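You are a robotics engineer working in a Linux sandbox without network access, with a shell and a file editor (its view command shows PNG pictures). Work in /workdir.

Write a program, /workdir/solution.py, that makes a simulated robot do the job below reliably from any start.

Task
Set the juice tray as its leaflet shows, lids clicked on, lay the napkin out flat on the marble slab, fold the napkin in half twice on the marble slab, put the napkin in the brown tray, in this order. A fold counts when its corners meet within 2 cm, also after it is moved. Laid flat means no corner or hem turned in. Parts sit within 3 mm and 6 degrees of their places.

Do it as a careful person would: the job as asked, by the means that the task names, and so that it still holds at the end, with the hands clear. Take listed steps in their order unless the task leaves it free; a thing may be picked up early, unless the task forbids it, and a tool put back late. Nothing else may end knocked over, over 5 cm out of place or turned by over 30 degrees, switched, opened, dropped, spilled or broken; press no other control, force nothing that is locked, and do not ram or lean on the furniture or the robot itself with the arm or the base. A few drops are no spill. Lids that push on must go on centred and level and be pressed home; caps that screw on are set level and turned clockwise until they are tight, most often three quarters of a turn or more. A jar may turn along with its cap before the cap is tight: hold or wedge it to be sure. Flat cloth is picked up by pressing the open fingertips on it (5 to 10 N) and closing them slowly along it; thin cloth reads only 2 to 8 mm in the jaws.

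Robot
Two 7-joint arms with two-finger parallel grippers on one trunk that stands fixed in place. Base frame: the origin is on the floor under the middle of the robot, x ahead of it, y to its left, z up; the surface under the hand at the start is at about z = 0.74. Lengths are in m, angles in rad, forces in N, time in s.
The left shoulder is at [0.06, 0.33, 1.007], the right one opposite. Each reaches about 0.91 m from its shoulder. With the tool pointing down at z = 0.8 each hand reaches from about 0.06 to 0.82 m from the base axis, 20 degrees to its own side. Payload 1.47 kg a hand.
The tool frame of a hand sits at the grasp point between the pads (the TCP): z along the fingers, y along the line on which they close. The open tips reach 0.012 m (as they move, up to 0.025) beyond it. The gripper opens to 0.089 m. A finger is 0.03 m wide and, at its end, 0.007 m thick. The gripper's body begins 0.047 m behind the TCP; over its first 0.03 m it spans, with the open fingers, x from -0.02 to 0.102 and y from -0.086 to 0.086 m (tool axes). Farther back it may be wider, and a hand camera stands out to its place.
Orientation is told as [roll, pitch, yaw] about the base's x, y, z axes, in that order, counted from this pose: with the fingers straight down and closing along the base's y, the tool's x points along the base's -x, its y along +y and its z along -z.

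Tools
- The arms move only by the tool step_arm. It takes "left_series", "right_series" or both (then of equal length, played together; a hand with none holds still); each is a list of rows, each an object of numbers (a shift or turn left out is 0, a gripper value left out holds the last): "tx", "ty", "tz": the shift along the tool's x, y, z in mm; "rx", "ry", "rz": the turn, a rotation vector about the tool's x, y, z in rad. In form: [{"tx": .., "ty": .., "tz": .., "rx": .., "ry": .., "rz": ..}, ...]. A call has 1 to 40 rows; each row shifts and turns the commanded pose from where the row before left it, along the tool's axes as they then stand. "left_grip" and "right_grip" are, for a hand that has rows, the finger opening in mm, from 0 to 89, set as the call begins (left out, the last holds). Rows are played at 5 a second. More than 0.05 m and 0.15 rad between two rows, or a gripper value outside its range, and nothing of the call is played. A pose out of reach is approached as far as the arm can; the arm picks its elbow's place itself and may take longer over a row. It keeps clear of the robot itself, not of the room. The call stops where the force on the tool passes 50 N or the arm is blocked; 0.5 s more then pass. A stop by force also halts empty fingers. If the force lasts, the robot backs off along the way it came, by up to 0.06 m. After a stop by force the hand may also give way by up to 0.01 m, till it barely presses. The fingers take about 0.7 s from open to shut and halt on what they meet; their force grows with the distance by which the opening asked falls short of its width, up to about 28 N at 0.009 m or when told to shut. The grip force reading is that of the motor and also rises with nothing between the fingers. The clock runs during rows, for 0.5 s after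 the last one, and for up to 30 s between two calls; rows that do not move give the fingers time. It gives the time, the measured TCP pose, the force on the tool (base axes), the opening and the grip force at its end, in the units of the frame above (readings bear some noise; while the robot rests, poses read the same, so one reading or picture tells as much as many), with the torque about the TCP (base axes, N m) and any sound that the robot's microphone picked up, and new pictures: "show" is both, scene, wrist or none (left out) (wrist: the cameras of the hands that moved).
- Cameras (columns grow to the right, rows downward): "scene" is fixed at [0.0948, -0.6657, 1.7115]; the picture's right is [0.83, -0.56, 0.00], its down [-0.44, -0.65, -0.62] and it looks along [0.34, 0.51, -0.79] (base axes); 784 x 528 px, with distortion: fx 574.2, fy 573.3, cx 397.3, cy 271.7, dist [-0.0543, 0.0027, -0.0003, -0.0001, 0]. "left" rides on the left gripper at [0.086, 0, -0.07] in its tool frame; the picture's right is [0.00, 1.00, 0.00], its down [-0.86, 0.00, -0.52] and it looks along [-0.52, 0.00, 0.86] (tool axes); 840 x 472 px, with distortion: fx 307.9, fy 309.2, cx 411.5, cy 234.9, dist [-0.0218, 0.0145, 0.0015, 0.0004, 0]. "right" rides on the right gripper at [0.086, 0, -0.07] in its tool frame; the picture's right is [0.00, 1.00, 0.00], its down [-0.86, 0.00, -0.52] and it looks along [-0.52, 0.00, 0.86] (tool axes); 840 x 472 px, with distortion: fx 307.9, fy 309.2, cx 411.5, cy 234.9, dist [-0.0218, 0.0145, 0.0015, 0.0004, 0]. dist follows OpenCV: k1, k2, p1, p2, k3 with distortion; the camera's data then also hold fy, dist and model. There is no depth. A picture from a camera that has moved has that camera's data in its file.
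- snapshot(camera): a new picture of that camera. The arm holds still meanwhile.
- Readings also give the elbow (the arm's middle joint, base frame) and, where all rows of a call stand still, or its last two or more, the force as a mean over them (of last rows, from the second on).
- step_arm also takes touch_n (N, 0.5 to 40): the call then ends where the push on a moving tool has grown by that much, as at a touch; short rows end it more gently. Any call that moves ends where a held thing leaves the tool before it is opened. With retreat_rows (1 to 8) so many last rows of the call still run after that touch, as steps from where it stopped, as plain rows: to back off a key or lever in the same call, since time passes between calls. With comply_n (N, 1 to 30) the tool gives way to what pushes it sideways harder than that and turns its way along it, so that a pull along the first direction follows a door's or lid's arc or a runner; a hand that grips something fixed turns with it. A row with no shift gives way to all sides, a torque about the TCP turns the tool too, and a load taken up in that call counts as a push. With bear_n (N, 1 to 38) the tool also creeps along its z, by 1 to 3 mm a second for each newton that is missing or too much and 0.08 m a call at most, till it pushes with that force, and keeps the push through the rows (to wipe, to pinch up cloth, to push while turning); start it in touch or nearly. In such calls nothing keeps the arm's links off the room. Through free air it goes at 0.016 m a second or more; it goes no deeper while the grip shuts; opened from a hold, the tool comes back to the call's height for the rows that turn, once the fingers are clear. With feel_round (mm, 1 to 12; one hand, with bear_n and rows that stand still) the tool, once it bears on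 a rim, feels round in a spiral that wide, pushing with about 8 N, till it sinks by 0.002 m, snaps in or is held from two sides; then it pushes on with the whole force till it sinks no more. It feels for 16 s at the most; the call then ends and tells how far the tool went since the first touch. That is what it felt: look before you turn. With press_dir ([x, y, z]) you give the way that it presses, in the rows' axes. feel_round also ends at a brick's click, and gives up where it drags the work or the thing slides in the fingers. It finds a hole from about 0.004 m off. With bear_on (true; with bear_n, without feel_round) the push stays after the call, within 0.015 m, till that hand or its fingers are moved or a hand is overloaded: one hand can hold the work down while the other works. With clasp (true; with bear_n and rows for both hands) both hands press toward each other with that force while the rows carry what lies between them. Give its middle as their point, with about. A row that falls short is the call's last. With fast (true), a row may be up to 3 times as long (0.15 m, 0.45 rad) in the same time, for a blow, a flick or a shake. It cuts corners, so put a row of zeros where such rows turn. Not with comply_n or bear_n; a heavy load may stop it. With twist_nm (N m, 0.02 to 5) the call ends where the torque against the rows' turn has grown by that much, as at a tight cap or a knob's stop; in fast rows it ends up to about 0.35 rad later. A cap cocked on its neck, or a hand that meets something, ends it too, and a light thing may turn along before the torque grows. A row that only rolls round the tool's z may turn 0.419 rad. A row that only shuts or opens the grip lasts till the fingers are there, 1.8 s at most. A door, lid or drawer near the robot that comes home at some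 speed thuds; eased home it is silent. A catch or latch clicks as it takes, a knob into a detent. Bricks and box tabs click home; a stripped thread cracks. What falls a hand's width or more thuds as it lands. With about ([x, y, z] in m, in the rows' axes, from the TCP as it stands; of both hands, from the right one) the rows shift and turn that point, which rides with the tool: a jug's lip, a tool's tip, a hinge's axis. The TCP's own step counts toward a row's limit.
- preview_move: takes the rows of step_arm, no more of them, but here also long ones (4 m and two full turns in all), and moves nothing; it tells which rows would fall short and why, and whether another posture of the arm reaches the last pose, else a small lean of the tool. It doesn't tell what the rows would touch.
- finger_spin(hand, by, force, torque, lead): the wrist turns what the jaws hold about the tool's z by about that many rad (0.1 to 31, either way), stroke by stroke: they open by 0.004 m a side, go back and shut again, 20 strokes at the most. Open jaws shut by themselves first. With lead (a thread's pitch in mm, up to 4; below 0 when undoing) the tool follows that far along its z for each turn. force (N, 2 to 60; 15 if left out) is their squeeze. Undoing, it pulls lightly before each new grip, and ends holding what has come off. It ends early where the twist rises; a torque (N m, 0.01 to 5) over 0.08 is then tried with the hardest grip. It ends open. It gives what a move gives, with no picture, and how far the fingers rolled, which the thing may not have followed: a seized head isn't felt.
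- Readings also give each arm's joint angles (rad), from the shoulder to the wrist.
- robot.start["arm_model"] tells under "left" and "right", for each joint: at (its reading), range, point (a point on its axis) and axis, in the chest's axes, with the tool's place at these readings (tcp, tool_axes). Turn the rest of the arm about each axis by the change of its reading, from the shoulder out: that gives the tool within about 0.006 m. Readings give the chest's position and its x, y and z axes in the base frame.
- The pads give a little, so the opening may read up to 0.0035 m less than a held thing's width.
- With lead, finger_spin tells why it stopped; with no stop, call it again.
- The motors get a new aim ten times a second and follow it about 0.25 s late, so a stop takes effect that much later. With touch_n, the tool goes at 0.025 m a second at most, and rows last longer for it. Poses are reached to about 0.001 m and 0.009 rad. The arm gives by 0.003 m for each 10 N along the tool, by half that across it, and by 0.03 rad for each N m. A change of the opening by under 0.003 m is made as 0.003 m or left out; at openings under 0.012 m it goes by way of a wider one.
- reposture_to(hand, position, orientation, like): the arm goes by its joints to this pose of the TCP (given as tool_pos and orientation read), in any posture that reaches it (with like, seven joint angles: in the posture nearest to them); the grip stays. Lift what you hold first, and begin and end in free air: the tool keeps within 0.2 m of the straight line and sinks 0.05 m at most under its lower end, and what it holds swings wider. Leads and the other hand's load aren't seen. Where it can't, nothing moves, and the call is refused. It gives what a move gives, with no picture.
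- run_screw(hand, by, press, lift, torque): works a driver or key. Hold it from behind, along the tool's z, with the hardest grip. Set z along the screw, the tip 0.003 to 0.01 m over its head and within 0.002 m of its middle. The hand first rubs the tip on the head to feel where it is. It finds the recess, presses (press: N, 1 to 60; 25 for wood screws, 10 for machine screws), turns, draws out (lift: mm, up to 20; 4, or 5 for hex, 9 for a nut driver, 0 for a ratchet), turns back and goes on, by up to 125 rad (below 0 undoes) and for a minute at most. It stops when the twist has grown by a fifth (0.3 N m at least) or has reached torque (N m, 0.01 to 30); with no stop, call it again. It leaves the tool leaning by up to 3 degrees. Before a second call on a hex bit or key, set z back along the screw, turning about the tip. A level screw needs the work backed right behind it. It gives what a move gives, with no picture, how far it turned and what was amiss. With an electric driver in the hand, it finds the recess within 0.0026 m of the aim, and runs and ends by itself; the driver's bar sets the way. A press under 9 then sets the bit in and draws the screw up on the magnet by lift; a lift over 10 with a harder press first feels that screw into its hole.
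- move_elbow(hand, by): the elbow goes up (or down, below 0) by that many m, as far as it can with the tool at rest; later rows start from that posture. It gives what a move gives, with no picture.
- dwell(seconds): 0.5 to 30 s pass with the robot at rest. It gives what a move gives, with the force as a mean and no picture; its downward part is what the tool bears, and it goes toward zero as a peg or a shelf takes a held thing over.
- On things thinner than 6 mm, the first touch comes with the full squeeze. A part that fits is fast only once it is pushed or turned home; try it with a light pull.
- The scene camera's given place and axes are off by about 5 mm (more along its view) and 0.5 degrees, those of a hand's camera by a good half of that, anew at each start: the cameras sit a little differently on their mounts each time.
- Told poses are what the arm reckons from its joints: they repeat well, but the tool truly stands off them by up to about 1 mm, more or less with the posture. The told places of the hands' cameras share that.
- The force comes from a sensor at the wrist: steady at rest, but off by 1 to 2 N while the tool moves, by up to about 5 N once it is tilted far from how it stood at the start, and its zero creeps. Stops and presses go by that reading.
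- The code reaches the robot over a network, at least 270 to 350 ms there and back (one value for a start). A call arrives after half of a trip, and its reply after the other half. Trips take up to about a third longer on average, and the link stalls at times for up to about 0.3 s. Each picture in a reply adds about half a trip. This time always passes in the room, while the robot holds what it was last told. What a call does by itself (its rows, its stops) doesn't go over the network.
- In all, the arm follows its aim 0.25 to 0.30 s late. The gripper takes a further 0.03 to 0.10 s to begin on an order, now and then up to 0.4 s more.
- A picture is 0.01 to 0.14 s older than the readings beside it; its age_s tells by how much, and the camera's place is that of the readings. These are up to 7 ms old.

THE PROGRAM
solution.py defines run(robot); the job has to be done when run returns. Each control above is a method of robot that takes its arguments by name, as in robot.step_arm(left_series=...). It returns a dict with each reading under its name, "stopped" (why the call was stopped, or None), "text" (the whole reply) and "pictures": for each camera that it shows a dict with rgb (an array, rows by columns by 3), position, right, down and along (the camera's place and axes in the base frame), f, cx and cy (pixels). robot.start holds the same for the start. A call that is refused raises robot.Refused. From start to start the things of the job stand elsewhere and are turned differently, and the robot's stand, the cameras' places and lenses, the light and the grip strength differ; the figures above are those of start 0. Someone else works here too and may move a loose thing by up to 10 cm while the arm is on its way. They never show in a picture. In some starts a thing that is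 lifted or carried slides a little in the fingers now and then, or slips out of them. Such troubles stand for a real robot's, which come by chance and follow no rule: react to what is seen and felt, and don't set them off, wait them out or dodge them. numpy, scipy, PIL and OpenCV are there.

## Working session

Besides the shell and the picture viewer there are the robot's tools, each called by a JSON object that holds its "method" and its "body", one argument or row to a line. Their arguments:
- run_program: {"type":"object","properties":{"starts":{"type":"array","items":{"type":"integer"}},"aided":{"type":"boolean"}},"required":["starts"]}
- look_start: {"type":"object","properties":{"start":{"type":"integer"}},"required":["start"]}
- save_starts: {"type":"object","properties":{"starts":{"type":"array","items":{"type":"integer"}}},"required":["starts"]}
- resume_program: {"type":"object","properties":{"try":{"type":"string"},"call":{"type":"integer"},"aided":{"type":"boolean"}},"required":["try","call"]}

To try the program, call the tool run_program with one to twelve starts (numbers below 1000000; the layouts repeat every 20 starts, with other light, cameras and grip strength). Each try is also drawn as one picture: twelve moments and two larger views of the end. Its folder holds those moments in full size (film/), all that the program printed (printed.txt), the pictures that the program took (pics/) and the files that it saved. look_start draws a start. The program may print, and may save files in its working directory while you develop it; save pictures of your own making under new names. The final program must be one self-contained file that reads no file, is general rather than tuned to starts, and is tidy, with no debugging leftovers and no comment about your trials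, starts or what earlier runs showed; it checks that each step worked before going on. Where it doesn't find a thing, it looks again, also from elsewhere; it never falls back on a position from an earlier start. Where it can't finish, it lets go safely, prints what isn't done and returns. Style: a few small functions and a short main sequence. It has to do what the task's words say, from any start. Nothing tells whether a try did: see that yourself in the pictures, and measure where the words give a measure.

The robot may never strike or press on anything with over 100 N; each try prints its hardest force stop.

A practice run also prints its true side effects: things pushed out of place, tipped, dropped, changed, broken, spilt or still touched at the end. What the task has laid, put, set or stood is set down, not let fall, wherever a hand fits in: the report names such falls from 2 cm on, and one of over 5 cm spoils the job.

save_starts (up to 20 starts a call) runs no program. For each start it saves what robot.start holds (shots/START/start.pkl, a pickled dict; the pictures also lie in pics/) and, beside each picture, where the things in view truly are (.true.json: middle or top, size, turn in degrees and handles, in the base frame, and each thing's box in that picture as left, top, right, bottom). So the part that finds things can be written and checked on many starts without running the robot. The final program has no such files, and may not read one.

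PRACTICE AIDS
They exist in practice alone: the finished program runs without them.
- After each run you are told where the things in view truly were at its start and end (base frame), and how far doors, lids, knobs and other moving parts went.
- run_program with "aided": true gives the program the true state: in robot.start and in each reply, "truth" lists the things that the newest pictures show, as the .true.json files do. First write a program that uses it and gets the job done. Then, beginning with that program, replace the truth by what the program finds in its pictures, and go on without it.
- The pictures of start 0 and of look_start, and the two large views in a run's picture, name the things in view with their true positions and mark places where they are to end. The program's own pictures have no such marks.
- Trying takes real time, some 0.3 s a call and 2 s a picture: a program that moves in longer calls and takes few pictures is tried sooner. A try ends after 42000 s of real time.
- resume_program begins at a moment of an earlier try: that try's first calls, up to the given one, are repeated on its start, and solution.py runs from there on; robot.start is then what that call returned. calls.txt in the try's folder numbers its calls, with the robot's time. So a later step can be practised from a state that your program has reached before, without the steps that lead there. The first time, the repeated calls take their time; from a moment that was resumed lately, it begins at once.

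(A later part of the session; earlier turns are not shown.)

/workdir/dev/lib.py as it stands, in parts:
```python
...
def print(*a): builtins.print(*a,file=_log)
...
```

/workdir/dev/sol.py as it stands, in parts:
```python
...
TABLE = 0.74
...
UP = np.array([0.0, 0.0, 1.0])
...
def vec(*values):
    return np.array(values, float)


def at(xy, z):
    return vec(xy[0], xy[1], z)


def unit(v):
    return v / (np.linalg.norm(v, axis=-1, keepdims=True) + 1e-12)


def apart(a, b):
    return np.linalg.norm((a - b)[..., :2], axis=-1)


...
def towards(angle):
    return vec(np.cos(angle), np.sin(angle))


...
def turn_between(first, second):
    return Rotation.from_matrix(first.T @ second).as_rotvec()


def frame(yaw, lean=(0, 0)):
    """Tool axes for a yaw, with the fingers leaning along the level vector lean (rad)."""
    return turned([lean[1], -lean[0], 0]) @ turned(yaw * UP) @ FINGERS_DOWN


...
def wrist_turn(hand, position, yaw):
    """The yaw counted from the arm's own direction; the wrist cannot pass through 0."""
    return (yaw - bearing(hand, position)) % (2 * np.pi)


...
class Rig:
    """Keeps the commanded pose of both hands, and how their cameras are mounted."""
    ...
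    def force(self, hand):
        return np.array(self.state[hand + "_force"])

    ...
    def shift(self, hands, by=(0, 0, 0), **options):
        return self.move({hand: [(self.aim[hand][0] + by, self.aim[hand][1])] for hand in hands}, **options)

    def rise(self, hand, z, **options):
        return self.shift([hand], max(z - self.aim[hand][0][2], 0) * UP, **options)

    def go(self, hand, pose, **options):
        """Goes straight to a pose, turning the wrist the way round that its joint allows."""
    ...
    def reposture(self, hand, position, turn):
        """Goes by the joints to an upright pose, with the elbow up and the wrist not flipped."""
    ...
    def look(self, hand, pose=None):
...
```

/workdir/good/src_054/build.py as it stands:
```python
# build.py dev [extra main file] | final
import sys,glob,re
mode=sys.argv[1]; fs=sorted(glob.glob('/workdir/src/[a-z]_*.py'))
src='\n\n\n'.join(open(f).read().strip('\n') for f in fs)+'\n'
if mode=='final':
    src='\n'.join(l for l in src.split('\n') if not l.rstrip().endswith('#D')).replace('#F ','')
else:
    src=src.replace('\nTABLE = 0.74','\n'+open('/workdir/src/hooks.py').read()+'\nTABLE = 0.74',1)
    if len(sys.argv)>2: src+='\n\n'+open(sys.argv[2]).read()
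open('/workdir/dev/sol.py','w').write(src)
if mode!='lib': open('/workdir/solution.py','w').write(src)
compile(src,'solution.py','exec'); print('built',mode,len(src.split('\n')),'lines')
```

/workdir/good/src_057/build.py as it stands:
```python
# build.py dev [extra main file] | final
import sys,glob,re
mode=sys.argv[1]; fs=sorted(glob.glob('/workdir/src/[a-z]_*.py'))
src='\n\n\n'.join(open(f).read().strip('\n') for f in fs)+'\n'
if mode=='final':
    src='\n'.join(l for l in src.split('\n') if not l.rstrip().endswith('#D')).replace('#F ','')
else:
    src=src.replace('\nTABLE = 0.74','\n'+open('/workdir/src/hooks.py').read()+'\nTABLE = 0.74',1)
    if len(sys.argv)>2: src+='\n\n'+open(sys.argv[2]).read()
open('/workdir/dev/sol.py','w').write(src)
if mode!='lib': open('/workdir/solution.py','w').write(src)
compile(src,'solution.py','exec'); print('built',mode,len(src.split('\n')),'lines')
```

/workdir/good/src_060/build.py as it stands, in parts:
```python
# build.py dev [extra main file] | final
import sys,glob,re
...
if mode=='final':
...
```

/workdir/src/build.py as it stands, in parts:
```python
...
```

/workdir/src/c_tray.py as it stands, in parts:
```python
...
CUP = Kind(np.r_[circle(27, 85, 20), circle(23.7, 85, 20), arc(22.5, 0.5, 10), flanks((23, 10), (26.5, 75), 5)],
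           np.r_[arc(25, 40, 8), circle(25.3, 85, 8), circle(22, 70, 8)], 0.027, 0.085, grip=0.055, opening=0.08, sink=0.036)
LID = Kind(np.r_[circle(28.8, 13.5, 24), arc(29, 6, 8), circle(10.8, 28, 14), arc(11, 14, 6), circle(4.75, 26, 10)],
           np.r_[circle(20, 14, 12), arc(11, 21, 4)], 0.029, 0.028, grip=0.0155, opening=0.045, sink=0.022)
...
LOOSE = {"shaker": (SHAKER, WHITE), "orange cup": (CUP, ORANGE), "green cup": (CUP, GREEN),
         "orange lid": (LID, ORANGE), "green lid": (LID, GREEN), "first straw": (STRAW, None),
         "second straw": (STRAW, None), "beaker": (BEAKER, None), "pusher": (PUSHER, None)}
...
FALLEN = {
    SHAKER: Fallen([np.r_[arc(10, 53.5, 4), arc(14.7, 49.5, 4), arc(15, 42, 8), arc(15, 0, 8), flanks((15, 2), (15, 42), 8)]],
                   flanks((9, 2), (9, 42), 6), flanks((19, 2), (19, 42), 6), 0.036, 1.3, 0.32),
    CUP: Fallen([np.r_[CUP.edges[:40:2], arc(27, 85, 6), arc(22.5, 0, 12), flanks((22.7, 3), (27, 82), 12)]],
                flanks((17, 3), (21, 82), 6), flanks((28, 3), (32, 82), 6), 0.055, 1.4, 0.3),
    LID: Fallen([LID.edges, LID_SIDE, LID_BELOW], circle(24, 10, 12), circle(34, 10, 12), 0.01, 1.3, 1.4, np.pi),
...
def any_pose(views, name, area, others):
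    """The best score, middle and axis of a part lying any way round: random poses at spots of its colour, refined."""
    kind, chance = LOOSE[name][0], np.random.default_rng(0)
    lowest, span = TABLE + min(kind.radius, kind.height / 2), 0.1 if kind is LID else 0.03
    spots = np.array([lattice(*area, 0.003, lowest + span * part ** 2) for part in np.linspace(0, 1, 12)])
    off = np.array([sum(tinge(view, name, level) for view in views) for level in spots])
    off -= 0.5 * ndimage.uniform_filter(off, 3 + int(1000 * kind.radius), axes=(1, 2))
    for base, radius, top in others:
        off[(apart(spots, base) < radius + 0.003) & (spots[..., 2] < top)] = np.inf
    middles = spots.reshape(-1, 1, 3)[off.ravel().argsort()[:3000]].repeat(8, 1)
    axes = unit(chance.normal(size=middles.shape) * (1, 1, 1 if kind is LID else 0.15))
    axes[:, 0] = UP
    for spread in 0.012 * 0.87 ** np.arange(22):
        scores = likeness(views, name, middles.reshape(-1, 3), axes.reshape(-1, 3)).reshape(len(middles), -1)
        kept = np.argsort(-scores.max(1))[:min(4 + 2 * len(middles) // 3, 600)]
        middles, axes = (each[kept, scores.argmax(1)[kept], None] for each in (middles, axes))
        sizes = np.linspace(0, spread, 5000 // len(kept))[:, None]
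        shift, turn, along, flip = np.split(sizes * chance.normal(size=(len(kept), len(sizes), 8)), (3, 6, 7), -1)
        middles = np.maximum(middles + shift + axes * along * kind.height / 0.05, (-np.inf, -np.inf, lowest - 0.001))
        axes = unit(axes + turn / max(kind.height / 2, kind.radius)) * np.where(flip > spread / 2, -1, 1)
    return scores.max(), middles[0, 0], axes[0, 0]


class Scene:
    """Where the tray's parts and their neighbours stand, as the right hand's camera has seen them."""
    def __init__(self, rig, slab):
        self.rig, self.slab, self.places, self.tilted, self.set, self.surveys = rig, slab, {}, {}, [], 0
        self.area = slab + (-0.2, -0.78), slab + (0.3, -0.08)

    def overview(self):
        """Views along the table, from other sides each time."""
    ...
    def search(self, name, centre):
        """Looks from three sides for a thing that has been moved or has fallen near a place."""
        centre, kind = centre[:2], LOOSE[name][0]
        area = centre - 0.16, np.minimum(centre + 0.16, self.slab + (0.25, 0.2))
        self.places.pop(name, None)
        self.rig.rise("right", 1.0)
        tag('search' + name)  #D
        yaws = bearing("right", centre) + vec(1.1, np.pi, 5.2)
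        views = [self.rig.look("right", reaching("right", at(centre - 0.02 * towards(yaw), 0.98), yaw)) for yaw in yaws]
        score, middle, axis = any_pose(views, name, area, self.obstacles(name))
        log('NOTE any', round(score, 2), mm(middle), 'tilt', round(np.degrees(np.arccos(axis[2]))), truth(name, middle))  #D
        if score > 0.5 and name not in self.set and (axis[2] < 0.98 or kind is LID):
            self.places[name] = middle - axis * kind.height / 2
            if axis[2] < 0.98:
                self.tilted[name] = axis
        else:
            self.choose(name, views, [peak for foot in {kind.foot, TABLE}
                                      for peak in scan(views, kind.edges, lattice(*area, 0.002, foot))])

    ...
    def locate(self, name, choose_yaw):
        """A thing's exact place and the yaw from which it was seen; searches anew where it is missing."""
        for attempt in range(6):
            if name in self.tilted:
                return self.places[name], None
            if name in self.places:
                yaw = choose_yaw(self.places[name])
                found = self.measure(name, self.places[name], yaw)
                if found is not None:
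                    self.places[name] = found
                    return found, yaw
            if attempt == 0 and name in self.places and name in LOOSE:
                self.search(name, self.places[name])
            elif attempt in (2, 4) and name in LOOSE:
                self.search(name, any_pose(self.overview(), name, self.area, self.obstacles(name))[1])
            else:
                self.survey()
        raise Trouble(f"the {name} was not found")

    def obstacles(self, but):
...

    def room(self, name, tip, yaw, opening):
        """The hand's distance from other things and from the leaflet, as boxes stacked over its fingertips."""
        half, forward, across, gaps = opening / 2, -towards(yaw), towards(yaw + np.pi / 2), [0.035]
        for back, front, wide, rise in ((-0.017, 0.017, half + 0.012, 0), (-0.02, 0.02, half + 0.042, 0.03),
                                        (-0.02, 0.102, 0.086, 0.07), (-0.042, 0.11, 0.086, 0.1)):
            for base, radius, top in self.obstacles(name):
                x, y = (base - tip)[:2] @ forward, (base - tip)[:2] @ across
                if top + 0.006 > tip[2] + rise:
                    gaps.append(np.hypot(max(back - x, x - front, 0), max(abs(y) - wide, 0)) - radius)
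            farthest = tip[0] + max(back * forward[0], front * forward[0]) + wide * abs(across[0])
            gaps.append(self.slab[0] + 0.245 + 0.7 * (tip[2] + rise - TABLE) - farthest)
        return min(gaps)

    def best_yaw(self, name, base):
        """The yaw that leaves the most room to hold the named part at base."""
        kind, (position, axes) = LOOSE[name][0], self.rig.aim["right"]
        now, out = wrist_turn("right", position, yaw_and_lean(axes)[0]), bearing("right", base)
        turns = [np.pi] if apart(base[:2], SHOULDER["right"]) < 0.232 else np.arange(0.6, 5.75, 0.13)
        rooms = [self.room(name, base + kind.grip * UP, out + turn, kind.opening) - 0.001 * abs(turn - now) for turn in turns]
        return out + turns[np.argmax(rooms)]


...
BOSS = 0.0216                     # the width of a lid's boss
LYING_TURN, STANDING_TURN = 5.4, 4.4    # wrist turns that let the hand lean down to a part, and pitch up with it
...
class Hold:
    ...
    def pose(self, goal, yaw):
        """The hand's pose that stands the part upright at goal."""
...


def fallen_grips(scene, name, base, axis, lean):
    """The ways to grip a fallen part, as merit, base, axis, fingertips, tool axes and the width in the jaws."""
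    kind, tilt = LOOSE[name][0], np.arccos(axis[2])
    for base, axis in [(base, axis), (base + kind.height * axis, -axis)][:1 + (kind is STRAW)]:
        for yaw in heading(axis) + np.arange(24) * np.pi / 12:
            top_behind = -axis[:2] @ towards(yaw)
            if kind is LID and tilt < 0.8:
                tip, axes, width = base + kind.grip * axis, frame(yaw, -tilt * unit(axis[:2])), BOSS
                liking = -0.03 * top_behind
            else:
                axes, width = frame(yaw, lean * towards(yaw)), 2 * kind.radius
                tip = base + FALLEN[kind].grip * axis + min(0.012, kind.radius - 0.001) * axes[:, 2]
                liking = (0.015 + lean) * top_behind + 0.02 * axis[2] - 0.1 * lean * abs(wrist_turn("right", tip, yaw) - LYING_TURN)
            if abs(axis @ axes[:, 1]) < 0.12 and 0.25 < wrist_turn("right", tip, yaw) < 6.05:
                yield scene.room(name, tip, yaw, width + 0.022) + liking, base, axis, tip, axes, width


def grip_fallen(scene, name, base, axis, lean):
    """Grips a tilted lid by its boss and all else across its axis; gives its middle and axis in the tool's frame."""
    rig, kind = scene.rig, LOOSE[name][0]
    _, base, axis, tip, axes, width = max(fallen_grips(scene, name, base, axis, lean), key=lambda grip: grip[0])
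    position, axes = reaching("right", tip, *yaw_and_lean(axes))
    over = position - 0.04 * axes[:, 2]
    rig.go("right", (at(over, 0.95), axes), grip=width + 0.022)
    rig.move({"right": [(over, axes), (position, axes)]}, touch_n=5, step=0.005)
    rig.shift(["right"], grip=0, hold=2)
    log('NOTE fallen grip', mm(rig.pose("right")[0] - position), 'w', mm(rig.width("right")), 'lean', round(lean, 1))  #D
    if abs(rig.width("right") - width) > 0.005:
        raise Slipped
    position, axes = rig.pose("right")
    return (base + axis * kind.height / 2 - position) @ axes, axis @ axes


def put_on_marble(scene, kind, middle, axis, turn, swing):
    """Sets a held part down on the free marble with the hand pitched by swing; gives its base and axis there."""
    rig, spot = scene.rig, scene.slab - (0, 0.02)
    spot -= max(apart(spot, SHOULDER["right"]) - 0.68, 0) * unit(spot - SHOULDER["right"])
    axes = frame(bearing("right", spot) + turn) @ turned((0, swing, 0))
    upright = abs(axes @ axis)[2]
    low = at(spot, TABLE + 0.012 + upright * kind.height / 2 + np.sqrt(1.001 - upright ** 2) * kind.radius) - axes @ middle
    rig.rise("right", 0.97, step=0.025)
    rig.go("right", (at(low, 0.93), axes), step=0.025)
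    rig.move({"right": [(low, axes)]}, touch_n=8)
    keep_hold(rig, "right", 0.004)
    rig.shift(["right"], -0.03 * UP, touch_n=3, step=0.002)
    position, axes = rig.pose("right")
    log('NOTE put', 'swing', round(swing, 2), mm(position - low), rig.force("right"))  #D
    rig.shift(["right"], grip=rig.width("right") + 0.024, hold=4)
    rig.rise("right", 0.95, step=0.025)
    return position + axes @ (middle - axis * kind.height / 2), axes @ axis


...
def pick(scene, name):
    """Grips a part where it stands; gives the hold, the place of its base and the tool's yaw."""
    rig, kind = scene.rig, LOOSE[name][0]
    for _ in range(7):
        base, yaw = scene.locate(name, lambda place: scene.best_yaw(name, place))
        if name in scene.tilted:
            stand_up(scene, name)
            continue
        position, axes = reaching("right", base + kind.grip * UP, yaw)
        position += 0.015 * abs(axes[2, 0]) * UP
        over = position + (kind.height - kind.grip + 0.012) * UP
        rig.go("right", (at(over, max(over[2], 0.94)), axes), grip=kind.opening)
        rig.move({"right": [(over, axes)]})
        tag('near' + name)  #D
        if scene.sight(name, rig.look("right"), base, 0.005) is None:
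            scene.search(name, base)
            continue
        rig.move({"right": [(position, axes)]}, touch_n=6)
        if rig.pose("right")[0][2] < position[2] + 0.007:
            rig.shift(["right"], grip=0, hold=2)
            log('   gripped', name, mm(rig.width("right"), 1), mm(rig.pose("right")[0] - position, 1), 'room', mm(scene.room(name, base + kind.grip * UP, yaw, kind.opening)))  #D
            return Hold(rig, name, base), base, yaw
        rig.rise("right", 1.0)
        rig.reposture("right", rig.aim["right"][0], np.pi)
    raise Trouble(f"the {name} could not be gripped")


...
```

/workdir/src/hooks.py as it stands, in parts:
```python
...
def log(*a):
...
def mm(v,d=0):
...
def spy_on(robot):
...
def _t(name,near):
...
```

```bash
cd /workdir && for s in 84 85 86 87 88 89 90 91; do echo "== $s"; grep -E "NOTE|FAULT|SET |REFUSED|FLIP|stopped|blocked" runs/061_start$s/log.txt | cut -c1-210 | grep -v "SET .* True \[" | head -24; done
```

```text
== 84
   FAULT fall (0.57, 0.63, 1.6)
   SET shaker False None true[503,-135,761] t90
NOTE any 1.05 [503,-135,762] tilt 89 true[503,-135,761] t90
NOTE fallen grip [0,1,2] w 30 lean 0
NOTE put swing 1.3 [0,0,-13] [-0.5  0.4  0.6]
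   FAULT fall (0.09, 0.66, 1.6)
   SET green lid False None true[375,-318,913] t38
NOTE any 0.85 [391,-291,756] tilt 179 true[375,-318,913] t38
NOTE fallen grip [0,0,-1] w 58 lean 0
NOTE put swing 0.0 [-1,1,-11] [0.3 0.5 0.5]
NOTE fallen grip [-1,0,-2] w 57 lean 0.5
NOTE put swing 1.3 [0,0,-14] [-0.3  0.8  0.6]
== 85
   FAULT fall (0.4, 0.54, -1.6)
   SET shaker False None true[461,-350,755] t90
NOTE any 0.78 [461,-349,755] tilt 90 true[461,-350,755] t90
NOTE fallen grip [0,1,17] w 24 lean 0
NOTE lost
NOTE any 0.84 [458,-351,754] tilt 90 true[459,-350,755] t90
NOTE fallen grip [0,0,1] w 30 lean 0
NOTE put swing 1.3 [1,0,-12] [0.6 0.  0.1]
   FAULT fall (0.06, 0.73, -1.6)
   SET first straw False None true[573,-318,820] t0
NOTE any 0.5 [588,-423,743] tilt 89 true[588,-424,744] t90
NOTE fallen grip [3,-3,15] w 13 lean 0
NOTE lost
NOTE any 0.73 [560,-420,744] tilt 89 true[561,-420,744] t90
NOTE fallen grip [3,-2,10] w 13 lean 0
[252] t=537  |r [556,-447,808] F[0.6, -1.0, 0.3] w0.0 g17 stopped in row 2 (right hand): the held thing left the tool; the commanded pose is now the measured one  W942
NOTE lost
NOTE any 0.4 [422,107,743] tilt 87 true[578,-300,821] t3
NOTE any 0.44 [695,-495,743] tilt 91 true[557,-420,744] t90
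NOTE any 0.26 [604,151,743] tilt 144 true[480,-193,823] t0
NOTE any 0.34 [647,-54,751] tilt 4 true[480,-193,823] t0
NOTE EXC second straw ick /     base, yaw = scene.locate(name, lambda place: scene.best_yaw(name, place)) /                 ~~~~~~~~~~~~^^^^^^^^^^^^^^^^^^^^^^^^^^^^^^^^^^^^^^^^^^^^^^^^^ /   File "solution.py", 
== 86
   FAULT fall (0.49, 0.73, -1.6)
   SET orange cup False None true[274,-7,765] t88
NOTE any 0.54 [330,-211,771] tilt 152 true[274,-7,765] t88
NOTE fallen grip [0,0,-1] w 57 lean 0
NOTE put swing 1.09 [0,0,-13] [-0.4  0.4  0.6]
NOTE fallen grip [0,1,1] w 0 lean 0.5
NOTE lost
NOTE any 0.52 [379,249,767] tilt 172 true[274,-7,765] t88
NOTE fallen grip [1,0,0] w 57 lean 0
NOTE put swing 1.4 [0,0,-1] [-0.7  0.4  1.1]
NOTE fallen grip [1,0,1] w 0 lean 0.5
NOTE lost
NOTE any 0.55 [432,193,788] tilt 161 true[274,-7,765] t88
NOTE fallen grip [-1,1,0] w 46 lean 0
NOTE lost
NOTE any 0.55 [432,193,796] tilt 166 true[274,-7,765] t88
NOTE fallen grip [0,-1,1] w 0 lean 0
NOTE lost
NOTE any 0.54 [442,184,796] tilt 168 true[274,-7,765] t88
NOTE fallen grip [0,-1,1] w 0 lean 0
NOTE lost
NOTE any 0.56 [443,184,796] tilt 167 true[274,-7,765] t88
NOTE fallen grip [0,0,1] w 0 lean 0
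NOTE lost
== 87
   FAULT fall (0.33, 0.78, -1.6)
   SET orange cup False None true[292,-104,765] t87
NOTE any 0.8 [290,-104,766] tilt 88 true[292,-104,765] t87
NOTE fallen grip [0,0,2] w 52 lean 0
[96] t=220  |r [322,60,946] F[0.4, -0.2, 0.3] w0.0 g21 stopped in row 8 (right hand): the held thing left the tool; the commanded pose is now the measured one {'heard': 'thud'} W363
NOTE lost
NOTE any 0.79 [401,93,766] tilt 87 true[401,94,766] t87
NOTE fallen grip [0,1,1] w 52 lean 0
[110] t=275  |r [372,140,934] F[-0.1, 0.0, -0.2] w52.1 g27 stopped in row 24 (right hand): the arm was blocked (forearm on something outside); the commanded pose is now the measured one {'the right forearm lean
[111] t=277 touch_n=8 |r [373,140,920] F[-0.2, 0.0, 0.0] w52.1 g26 stopped in row 1 (right hand): the arm was blocked (forearm on something outside); the commanded pose is now the measured one {'the right forea
[112] t=280 touch_n=3 |r [375,140,914] F[-0.1, -0.3, 0.0] w52.1 g27 stopped in row 8 (right hand): the arm was blocked (forearm on something outside); the commanded pose is now the measured one {'the right fore
NOTE put swing 1.4 [7,-5,101] [-0.1 -0.3  0. ]
NOTE any 0.51 [378,85,782] tilt 1 true[377,85,783] t0
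[141] t=340 touch_n=4 |r [378,-293,826] F[-0.2, -0.6, 1.1] w52.7 g27 stopped in row 9 (right hand): the force on the tool changed by as much as was asked; the commanded pose now lies on the row's lin {'hardest 
[164] t=381 touch_n=4 |r [511,-292,830] F[0.3, -0.3, 1.1] w52.7 g27 stopped in row 10 (right hand): the force on the tool changed by as much as was asked; the commanded pose now lies on the row's li {'hardest p
[187] t=416 touch_n=4 |r [383,-293,869] F[0.4, -0.2, 1.0] w21.7 g27 stopped in row 6 (right hand): the force on the tool changed by as much as was asked; the commanded pose now lies on the row's lin {'hardest p
NOTE any 0.9 [285,-277,754] tilt 1 true[287,-277,754] t0
   FAULT fall (0.57, 0.56, -1.6)
   SET green lid False None true[417,-319,775] t90
NOTE any 0.43 [509,-292,826] tilt 172 true[417,-319,775] t90
NOTE any 0.6 [340,-503,753] tilt 169 true[417,-319,775] t90
NOTE fallen grip [0,0,3] w 56 lean 0
[281] t=688 touch_n=3 |r [363,154,775] F[0.2, 0.5, 0.3] w55.5 g26 stopped in row 9 (right hand): the force on the tool changed by as much as was asked; the commanded pose now lies on the row's lin {'hardest pre
NOTE put swing 0.17 [0,0,-13] [0.2 0.5 0.3]
== 88
   FAULT fall (0.19, 0.55, -1.6)
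   SET green cup False None true[361,-59,765] t87
NOTE any 0.82 [360,-60,766] tilt 87 true[361,-59,765] t87
NOTE fallen grip [0,1,1] w 52 lean 0
NOTE put swing 1.4 [-1,1,-11] [-0.4  1.3  1. ]
   FAULT fall (0.1, 0.66, 1.6)
   SET second straw False None true[603,-323,744] t90
NOTE any 0.78 [603,-323,744] tilt 90 true[603,-323,744] t90
NOTE fallen grip [0,0,-1] w 8 lean 0
NOTE put swing -0.0 [0,0,-12] [ 0.4 -0.2 -0.3]
NOTE fallen grip [-2,-1,2] w 8 lean 0.0
NOTE put swing 1.6 [0,0,-12] [-0.2  1.4  1. ]
== 89
   FAULT fall (0.37, 0.48, 1.6)
   SET shaker False None true[377,-251,755] t90
NOTE any 0.8 [377,-251,754] tilt 87 true[377,-251,755] t90
NOTE fallen grip [3,1,26] w 0 lean 0
NOTE lost
NOTE any 0.85 [379,-250,754] tilt 88 true[379,-250,755] t90
NOTE fallen grip [1,1,17] w 28 lean 0
NOTE put swing 1.3 [0,0,-12] [-0.5 -0.4  0.6]
   FAULT fall (0.1, 0.53, -1.6)
   SET orange lid False None true[393,-165,754] t180
NOTE any 0.86 [394,-165,753] tilt 177 true[393,-165,754] t180
NOTE fallen grip [0,0,8] w 57 lean 0
NOTE put swing -0.01 [0,0,-14] [-0.9 -0.2  1. ]
NOTE fallen grip [0,0,2] w 58 lean 0.5
NOTE put swing 1.3 [0,0,-13] [-0.4 -0.1  0.9]
NOTE any 0.95 [494,173,753] tilt 2 true[493,173,754] t0
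== 90
   FAULT fall (0.35, 0.57, 1.6)
   SET green cup False None true[636,-82,771] t87
NOTE any 0.67 [636,-82,771] tilt 86 true[636,-82,771] t87
NOTE fallen grip [0,0,0] w 52 lean 0
NOTE put swing 1.4 [0,0,-11] [0.4 0.5 0.1]
REFUSED reposture_to it found no way there; nothing moved
   FAULT fall (0.26, 0.8, -1.6)
   SET orange lid False None true[444,-319,766] t43
NOTE any 0.58 [445,-318,765] tilt 42 true[444,-319,766] t43
NOTE fallen grip [21,16,54] w 0 lean 0
NOTE lost
NOTE any 0.68 [444,-319,765] tilt 44 true[444,-319,766] t43
NOTE fallen grip [23,16,56] w 0 lean 0
NOTE lost
NOTE any 0.65 [444,-319,764] tilt 42 true[444,-319,766] t43
NOTE fallen grip [23,15,55] w 0 lean 0
NOTE lost
NOTE any 0.67 [445,-318,765] tilt 42 true[444,-319,766] t43
NOTE fallen grip [23,15,55] w 0 lean 0
NOTE lost
NOTE any 0.64 [444,-318,764] tilt 42 true[444,-319,766] t43
NOTE fallen grip [23,14,53] w 0 lean 0
NOTE lost
NOTE any 0.63 [445,-319,766] tilt 43 true[444,-319,766] t43
== 91
   FAULT fall (0.39, 0.76, 1.6)
   SET green lid False None true[373,-175,758] t142
NOTE any 0.59 [373,-177,760] tilt 140 true[373,-175,758] t142
NOTE fallen grip [1,0,0] w 58 lean 0
NOTE put swing 1.3 [1,-1,-14] [ 0.1 -0.3 -0.1]
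NOTE any 0.86 [486,115,753] tilt 1 true[486,115,754] t0
   FAULT fall (0.17, 0.56, 1.6)
   SET second straw False None true[477,-292,822] t0
NOTE any 0.52 [526,-459,748] tilt 84 true[525,-460,750] t95
NOTE fallen grip [0,0,38] w 0 lean 0
NOTE lost
NOTE any 0.5 [526,-459,751] tilt 95 true[525,-460,750] t95
NOTE any 0.46 [525,-457,746] tilt 85 true[525,-460,750] t95
NOTE any 0.48 [698,-573,746] tilt 6 true[525,-460,750] t95
NOTE any 0.23 [631,65,743] tilt 96 true[477,-292,822] t0
NOTE EXC second straw ick /     base, yaw = scene.locate(name, lambda place: scene.best_yaw(name, place)) /                 ~~~~~~~~~~~~^^^^^^^^^^^^^^^^^^^^^^^^^^^^^^^^^^^^^^^^^^^^^^^^^ /   File "solution.py", 
```

```bash
cd /workdir && grep -E "^\[1(0[5-9]|1[0-4])\]" runs/061_start87/calls.log | cut -c1-420; ls runs/061_start87/film | head -20; grep -h "forearm" runs/061_start*/calls.log | wc -l; grep -B3 -A3 "REFUSED" runs/061_start90/log.txt | cut -c1-200
```

```text
[105] pic p031_r_searchorangecup
[106] t=256  |r [410,85,949] F[0.2, -0.3, 0.1] w75.6 g0   W412
[107] t=265 touch_n=5 |r [410,86,781] F[-0.2, -0.1, 0.4] w75.6 g0   W421
[108] t=266  |r [410,86,780] F[0.0, 0.2, 0.3] w52.1 g27   W424
[109] t=269  |r [410,85,970] F[0.0, 0.0, -0.2] w52.1 g27   W429
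[110] t=275  |r [372,140,934] F[-0.1, 0.0, -0.2] w52.1 g27 stopped in row 24 (right hand): the arm was blocked (forearm on something outside); the commanded pose is now the measured one {'the right forearm leant on something, up to 19 N': '', 'stops so far': 1} W441
[111] t=277 touch_n=8 |r [373,140,920] F[-0.2, 0.0, 0.0] w52.1 g26 stopped in row 1 (right hand): the arm was blocked (forearm on something outside); the commanded pose is now the measured one {'the right forearm leant on something, up to 52 N': '', 'hardest press of base, trunk or arm so far': '51 N', 'stops so far': 2} W445
[112] t=280 touch_n=3 |r [375,140,914] F[-0.1, -0.3, 0.0] w52.1 g27 stopped in row 8 (right hand): the arm was blocked (forearm on something outside); the commanded pose is now the measured one {'the right forearm leant on something, up to 58 N': '', 'hardest press of base, trunk or arm so far': '58 N', 'stops so far': 3} W450
[113] t=282  |r [375,140,914] F[-0.3, -0.3, 0.6] w75.6 g0  {'the right forearm leant on something, up to 15 N': '', 'heard': 'thud', 'hardest press of base, trunk or arm so far': '58 N', 'stops so far': 3} W454
[114] t=284  |r [374,140,948] F[0.3, -0.3, 0.3] w75.6 g0  {'the right forearm leant on something, up to 11 N': '', 'hardest press of base, trunk or arm so far': '58 N', 'stops so far': 3} W457
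00_0s.png
01_34s.png
02_78s.png
03_146s.png
04_213s.png
05_308s.png
06_429s.png
07_592s.png
08_783s.png
09_973s.png
10_1153s.png
11_1346s.png
5
   sight far ring 0.72 0.0 [-0.4,-0.8,0.0] 
NOTE fallen grip [0,0,0] w 52 lean 0
NOTE put swing 1.4 [0,0,-11] [0.4 0.5 0.1]
REFUSED reposture_to it found no way there; nothing moved
   sight green cup 0.6 0.21 [1.5,0.3,0.0] err[0,0]
   sight green cup 0.7 0.26 [-0.4,0.6,0.0] err[0,0]
   gripped green cup 53.3 [-0.2,-0.5,-0.4] room 35
```

View /workdir/runs/061_start87/film.png

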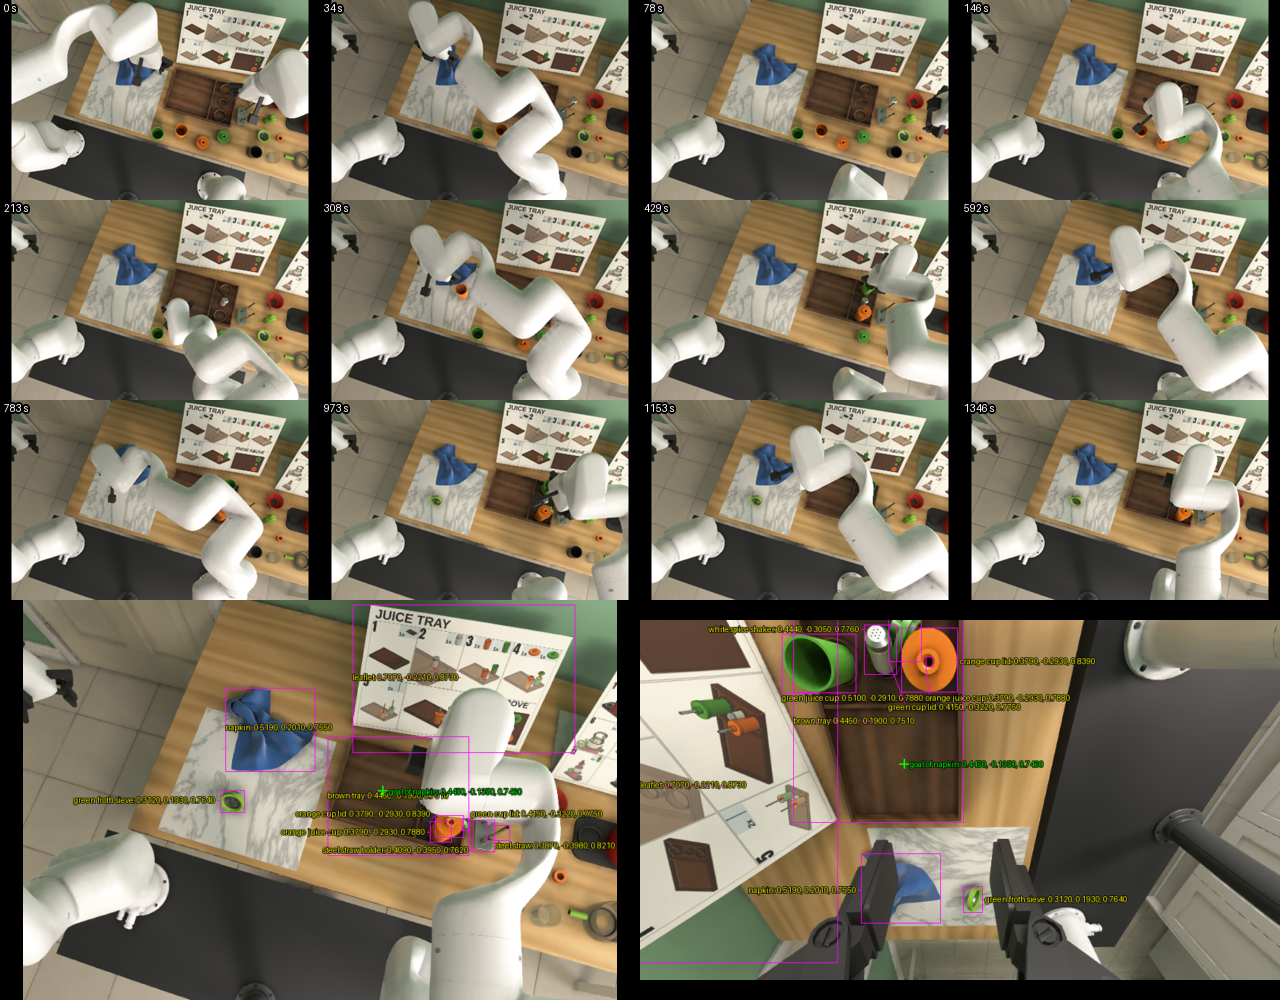

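```bash
cd /workdir && sed -n 108,116p runs/061_start87/calls.txt | cut -c1-200; cat dev/kin.py | head -60; cat > dev/x_p.py <<'E'
def run(robot):
    s=robot.start
    for k in ('right_tool_pos','right_orientation','right_joint angles','right_elbow'): print(k,s[k])
    robot.snapshot(camera='scene')
E
python src/build.py dev dev/x_p.py
```

```text
108 266.5 s step_arm
109 269.1 s step_arm
110 275.4 s step_arm
111 277.3 s step_arm
112 279.8 s step_arm
113 282.2 s step_arm
114 283.5 s step_arm
115 287.3 s reposture_to
116 288.6 s step_arm
import numpy as np, pickle
from scipy.spatial.transform import Rotation as Rot
from scipy.optimize import least_squares
S0=pickle.load(open('/workdir/shots/0/start.pkl','rb'))
AM=S0['arm_model']; CH=np.array([0,0,1.0069])
def fk(h,q,pts=False):
    m=AM[h]; R=np.eye(3); t=np.zeros(3); out=[]
    for i in range(7):
        a=np.array(m['axis'][i]); a=a/np.linalg.norm(a); p=np.array(m['point'][i])
        out.append(R@p+t+CH)
        Ri=Rot.from_rotvec(a*(q[i]-m['at'][i])).as_matrix()
        t=R@(p-Ri@p)+t; R=R@Ri
    P=R@np.array(m['tcp'])+t+CH; A=R@np.array(m['tool_axes']).T
    return (P,A,np.array(out)) if pts else (P,A)
def ik(h,p,R,q0,w=0.003):
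    lo,hi=np.array(AM[h]['range']).T
    def f(q):
        P,A=fk(h,q); return np.r_[P-p,0.3*Rot.from_matrix(R.T@A).as_rotvec(),w*q[2],w*0.1*(q-q0)]
    r=least_squares(f,np.clip(q0,lo+1e-3,hi-1e-3),bounds=(lo,hi))
    return r.x,np.linalg.norm(r.fun[:6])
built dev 1481 lines
```

{"method": "resume_program", "body": {
  "try": "061_start87",
  "call": 112,
  "aided": true
}}

```text
start 87: the program ran to its end; ended at 281 s after 1 calls; force stops 0; side effects: jt straw0 is still touched; jt cup orange is still touched; picture: runs/062_start87/film.png
truly, at the start (base frame, m): white spice shaker middle [0.487, -0.423, 0.767], turned 169.0 degrees; green juice cup middle [0.209, -0.042, 0.782], turned 42.0 degrees; steel straw middle [0.387, -0.398, 0.82], turned -82.0 degrees; orange juice cup middle [0.252, -0.136, 0.782], turned -69.0 degrees; steel straw middle [0.43, -0.392, 0.82], turned -82.0 degrees; green cup lid middle [0.287, -0.329, 0.754], turned -74.0 degrees; orange cup lid middle [0.235, -0.245, 0.754], turned -88.0 degrees; napkin middle [0.519, 0.201, 0.755], its own corners [[0.593, 0.254, 0.757], [0.625, 0.206, 0.741], [0.556, 0.066, 0.747], [0.391, 0.229, 0.741]], 41% lying open; marble slab top [0.365, 0.175, 0.74], turned -90.0 degrees; brown tray top [0.445, -0.135, 0.746], turned -90.0 degrees; steel straw holder middle [0.409, -0.395, 0.762], turned -82.0 degrees; brown tray middle [0.445, -0.19, 0.751], turned -90.0 degrees; green pusher middle [0.42, -0.51, 0.781], turned -90.0 degrees; black pulp beaker middle [0.255, -0.472, 0.767], turned -90.0 degrees; green froth sieve middle [0.34, -0.505, 0.752], turned -90.0 degrees; red feed hopper middle [0.515, -0.525, 0.76], turned -90.0 degrees
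truly, at the end (base frame, m): white spice shaker middle [0.446, -0.292, 0.773], turned -113.0 degrees; green juice cup middle [0.209, -0.042, 0.782], turned 42.0 degrees; steel straw middle [0.387, -0.399, 0.82], turned -82.0 degrees; orange juice cup middle [0.367, 0.148, 0.898], turned 97.0 degrees; steel straw middle [0.43, -0.392, 0.82], turned -82.0 degrees; green cup lid middle [0.287, -0.329, 0.754], turned -74.0 degrees; orange cup lid middle [0.232, -0.251, 0.754], turned -86.0 degrees; napkin middle [0.519, 0.201, 0.755], its own corners [[0.593, 0.254, 0.757], [0.625, 0.206, 0.741], [0.556, 0.066, 0.747], [0.391, 0.229, 0.741]], 41% lying open; marble slab top [0.365, 0.175, 0.74], turned -90.0 degrees; brown tray top [0.445, -0.135, 0.746], turned -90.0 degrees; brown tray middle [0.445, -0.19, 0.751], turned -90.0 degrees
right_tool_pos [0.3747, 0.1396, 0.9135]
right_orientation [-0.489, 1.216, -1.424]
right_joint angles [-0.49, 1.492, 1.456, 1.944, -0.274, 0.785, -1.278]
right_elbow [0.3431, -0.4221, 1.0241]
```

```bash
cd /workdir && python - <<'E'
p='src/c_tray.py'; s=open(p).read()
def rep(a,b):
    global s
    assert s.count(a)==1,(s.count(a),a); s=s.replace(a,b)
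rep('''    for base, radius, top in others:
        off[(apart(spots, base) < radius + 0.003) & (spots[..., 2] < top)] = np.inf
    middles = spots.reshape(-1, 1, 3)[off.ravel().argsort()[:3000]].repeat(8, 1)
''','''    middles = spots.reshape(-1, 1, 3)[(off + 9 * taken(spots)).ravel().argsort()[:3000]].repeat(8, 1)
''')
rep('''    kind, chance = LOOSE[name][0], np.random.default_rng(0)
''','''    def taken(points):
        return sum((apart(points, base) < radius + 0.003) & (points[..., 2] < top + lowest - TABLE - 0.008)
                   for base, radius, top in others)

    kind, chance = LOOSE[name][0], np.random.default_rng(0)
''')
rep('''axes.reshape(-1, 3)).reshape(len(middles), -1)
''','''axes.reshape(-1, 3)).reshape(len(middles), -1) - taken(middles)
''')
rep('''        middles = np.maximum(middles + shift + axes * along * kind.height / 0.05, (-np.inf, -np.inf, lowest - 0.001))
''','''        middles = np.clip(middles + shift + axes * along * kind.height / 0.05, at(area[0], lowest - 0.001), at(area[1], 1))
''')
rep('''        self.area = slab + (-0.2, -0.78), slab + (0.3, -0.08)
''','''        self.area = slab + (-0.2, -0.78), slab + (0.3, -0.08)
        self.free = slab + (-0.22, -0.65), slab + (0.25, 0.2)       # where a fallen part can be gripped
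''')
rep('''        area = centre - 0.16, np.minimum(centre + 0.16, self.slab + (0.25, 0.2))
''','''        area = centre - 0.18, centre + 0.18
''')
rep('''any_pose(views, name, area, self.obstacles(name))
''','''any_pose(views, name, np.clip(area, *self.free), self.obstacles(name))
''')
rep('''any_pose(self.overview(), name, self.area, self.obstacles(name))''','''any_pose(self.overview(), name, self.free, self.obstacles(name))''')
rep('''    def room(self, name, tip, yaw, opening):
        """The hand's distance from other things and from the leaflet, as boxes stacked over its fingertips."""
        half, forward, across, gaps = opening / 2, -towards(yaw), towards(yaw + np.pi / 2), [0.035]
''','''    def room(self, name, tip, axes, opening):
        """The hand's distance from other things and from the leaflet, as boxes stacked over its fingertips."""
        half, lean, gaps = opening / 2, np.linalg.norm(axes[:2, 2]), [0.035]
''')
rep('''                x, y = (base - tip)[:2] @ forward, (base - tip)[:2] @ across
                if top + 0.006 > tip[2] + rise:
''','''                x, y, z = (at(base, top + 0.006) - tip) @ axes
                if radius * lean - z > rise:
''')
rep('''            farthest = tip[0] + max(back * forward[0], front * forward[0]) + wide * abs(across[0])
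''','''            farthest = tip[0] + max(back * axes[0, 0], front * axes[0, 0]) + wide * abs(axes[0, 1]) - rise * axes[0, 2]
''')
rep('''        rooms = [self.room(name, base + kind.grip * UP, out + turn, kind.opening) - 0.001 * abs(turn - now) for turn in turns]
''','''        rooms = [self.room(name, base + kind.grip * UP, frame(out + turn), kind.opening) - 0.001 * abs(turn - now)
                 for turn in turns]
''')
rep('''scene.room(name, base + kind.grip * UP, yaw, kind.opening)))  #D''','''scene.room(name, base + kind.grip * UP, frame(yaw), kind.opening)))  #D''')
rep('''            top_behind = -axis[:2] @ towards(yaw)
            if kind is LID and tilt < 0.8:
                tip, axes, width = base + kind.grip * axis, frame(yaw, -tilt * unit(axis[:2])), BOSS
                liking = -0.03 * top_behind
            else:
                axes, width = frame(yaw, lean * towards(yaw)), 2 * kind.radius
                tip = base + FALLEN[kind].grip * axis + min(0.012, kind.radius - 0.001) * axes[:, 2]
                liking = (0.015 + lean) * top_behind + 0.02 * axis[2] - 0.1 * lean * abs(wrist_turn("right", tip, yaw) - LYING_TURN)
            if abs(axis @ axes[:, 1]) < 0.12 and 0.25 < wrist_turn("right", tip, yaw) < 6.05:
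                yield scene.room(name, tip, yaw, width + 0.022) + liking, base, axis, tip, axes, width
''','''            top_ahead, turn, axes = -axis[:2] @ towards(yaw), wrist_turn("right", base, yaw), frame(yaw, lean * towards(yaw))
            grips = [(base + FALLEN[kind].grip * axis + min(0.012, kind.radius - 0.001) * axes[:, 2], axes, 2 * kind.radius,
                      (0.015 + lean) * top_ahead + 0.02 * axis[2] - 0.1 * lean * abs(turn - LYING_TURN))]
            if kind is LID and tilt < 0.8:
                grips.append((base + kind.grip * axis, frame(yaw, -tilt * unit(axis[:2])), BOSS, 0.03 - 0.01 * top_ahead))
            for tip, axes, width, merit in grips:
                merit -= 0.04 * sum(np.linalg.norm(turn_between(missed, axes)) < 0.4 for missed in scene.misses)
                merit -= abs(axis @ axes[:, 1]) > 0.12 or not 0.25 < turn < 6.05
                yield merit + scene.room(name, tip, axes, width + 0.022), base, axis, tip, axes, width
''')
rep('''    rig.shift(["right"], grip=0, hold=2)
    log('NOTE fallen grip', mm(rig.pose("right")[0] - position), 'w', mm(rig.width("right")), 'lean', round(lean, 1))  #D
    if abs(rig.width("right") - width) > 0.005:
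        raise Slipped
''','''    if rig.pose("right")[0][2] < position[2] + width / 2 + 0.003:
        rig.shift(["right"], grip=0, hold=2)
    log('NOTE fallen grip', mm(rig.pose("right")[0] - position), 'w', mm(rig.width("right")), 'lean', round(lean, 1))  #D
    if abs(rig.width("right") - width) > 0.005:
        scene.misses.append(axes)
        raise Slipped
''')
rep('''        self.rig, self.slab, self.places, self.tilted, self.set, self.surveys = rig, slab, {}, {}, [], 0
''','''        self.rig, self.slab, self.surveys = rig, slab, 0
        self.places, self.tilted, self.set, self.misses = {}, {}, [], []
''')
rep('''    rig.rise("right", 0.97, step=0.025)
    rig.go("right", (at(low, 0.93), axes), step=0.025)
''','''    rig.rise("right", 1.0, step=0.025)
    rig.go("right", (at(low, 1.0), axes), step=0.025)
    log('NOTE elbow', mm(rig.state['right_elbow']), np.round(rig.state['right_joint angles'], 1))  #D
    rig.robot.move_elbow(hand="right", by=0.3)
''')
rep("""mm(position - low), rig.force("right"))  #D""","""mm(position - low), rig.force("right"), mm(rig.state['right_elbow']), np.round(rig.state['right_joint angles'], 1))  #D""")
open(p,'w').write(s)
E
cat > dev/x_p.py <<'E'
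def run(robot):
    robot = spy_on(robot); rig = Rig(robot); scene = Scene(rig, vec(0.365, 0.175))
    rig.look('right'); p, ax = rig.pose('right'); t = _t('orange cup', p); log(t)
    m = (np.array(t['centre']) - p) @ ax
    b, a = put_on_marble(scene, CUP, m, vec(1, 0, -0.04), STANDING_TURN, 1.4)
    rig.reposture("right", at(scene.slab - (0, 0.2), 1.0), np.pi)
    log(mm(rig.state['right_elbow']), np.round(rig.state['right_joint angles'], 1))
    print(open('log.txt').read()[-1500:])
E
python src/build.py dev dev/x_p.py
```

```text
built dev 1493 lines
```

{"method": "resume_program", "body": {
  "try": "061_start87",
  "call": 109,
  "aided": true
}}

```text
start 87: the program ran to its end; ended at 299 s after 9 calls; force stops 0; side effects: none; picture: runs/063_start87/film.png
truly, at the start (base frame, m): white spice shaker middle [0.487, -0.423, 0.767], turned 169.0 degrees; green juice cup middle [0.209, -0.042, 0.782], turned 42.0 degrees; steel straw middle [0.387, -0.398, 0.82], turned -82.0 degrees; orange juice cup middle [0.252, -0.136, 0.782], turned -69.0 degrees; steel straw middle [0.43, -0.392, 0.82], turned -82.0 degrees; green cup lid middle [0.287, -0.329, 0.754], turned -74.0 degrees; orange cup lid middle [0.235, -0.245, 0.754], turned -88.0 degrees; napkin middle [0.519, 0.201, 0.755], its own corners [[0.593, 0.254, 0.757], [0.625, 0.206, 0.741], [0.556, 0.066, 0.747], [0.391, 0.229, 0.741]], 41% lying open; marble slab top [0.365, 0.175, 0.74], turned -90.0 degrees; brown tray top [0.445, -0.135, 0.746], turned -90.0 degrees; steel straw holder middle [0.409, -0.395, 0.762], turned -82.0 degrees; brown tray middle [0.445, -0.19, 0.751], turned -90.0 degrees; green pusher middle [0.42, -0.51, 0.781], turned -90.0 degrees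; black pulp beaker middle [0.255, -0.472, 0.767], turned -90.0 degrees; green froth sieve middle [0.34, -0.505, 0.752], turned -90.0 degrees; red feed hopper middle [0.515, -0.525, 0.76], turned -90.0 degrees
truly, at the end (base frame, m): white spice shaker middle [0.446, -0.292, 0.773], turned -113.0 degrees; green juice cup middle [0.209, -0.042, 0.782], turned 42.0 degrees; steel straw middle [0.386, -0.4, 0.821], turned -82.0 degrees; orange juice cup middle [0.368, 0.155, 0.783], turned 104.0 degrees; steel straw middle [0.43, -0.392, 0.82], turned -82.0 degrees; green cup lid middle [0.287, -0.329, 0.754], turned -74.0 degrees; orange cup lid middle [0.232, -0.251, 0.754], turned -86.0 degrees; napkin middle [0.519, 0.201, 0.755], its own corners [[0.593, 0.254, 0.757], [0.625, 0.206, 0.741], [0.556, 0.066, 0.747], [0.391, 0.229, 0.741]], 41% lying open; marble slab top [0.365, 0.175, 0.74], turned -90.0 degrees; brown tray top [0.445, -0.135, 0.746], turned -90.0 degrees; brown tray middle [0.445, -0.19, 0.751], turned -90.0 degrees; leaflet middle [0.707, -0.221, 0.873], turned -83.0 degrees; steel straw holder middle [0.409, -0.395, 0.762], turned -82.0 degrees
{'name': 'orange juice cup', 'centre': [0.401, 0.094, 0.955], 'size': [0.054, 0.054, 0.085], 'yaw': -126.0, 'tilt': 87, 'foot_top_z': [0.916, 0.994]}
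[3] t=277  |r [374,146,1000] F[-0.1, -0.3, -0.3] w52.1 g27  {'the right forearm leant on something, up to 6 N': ''} W15
NOTE elbow [344,-417,1022] [-0.5  1.5  1.6  1.9 -0.2  0.9 -1.4]
[4] t=279 move_elbow by=0.3 |r [374,146,1000] F[-0.3, -0.4, 0.1] w52.1 g26  {'right hand out of reach, approached as far as the arm can': 'row 1', 'the right forearm leant on something, up to 5 N': ''} W20
NOTE put swing 1.4 [1,0,-13] [-0.1 -0.3  0.9] [321,-266,1135] [ 0.1  1.   0.5  1.7  1.   1.2 -2.5]
[66,-323,1305] [ 0.8 -0.1  0.   2.1  0.   1.2 -0. ]
```

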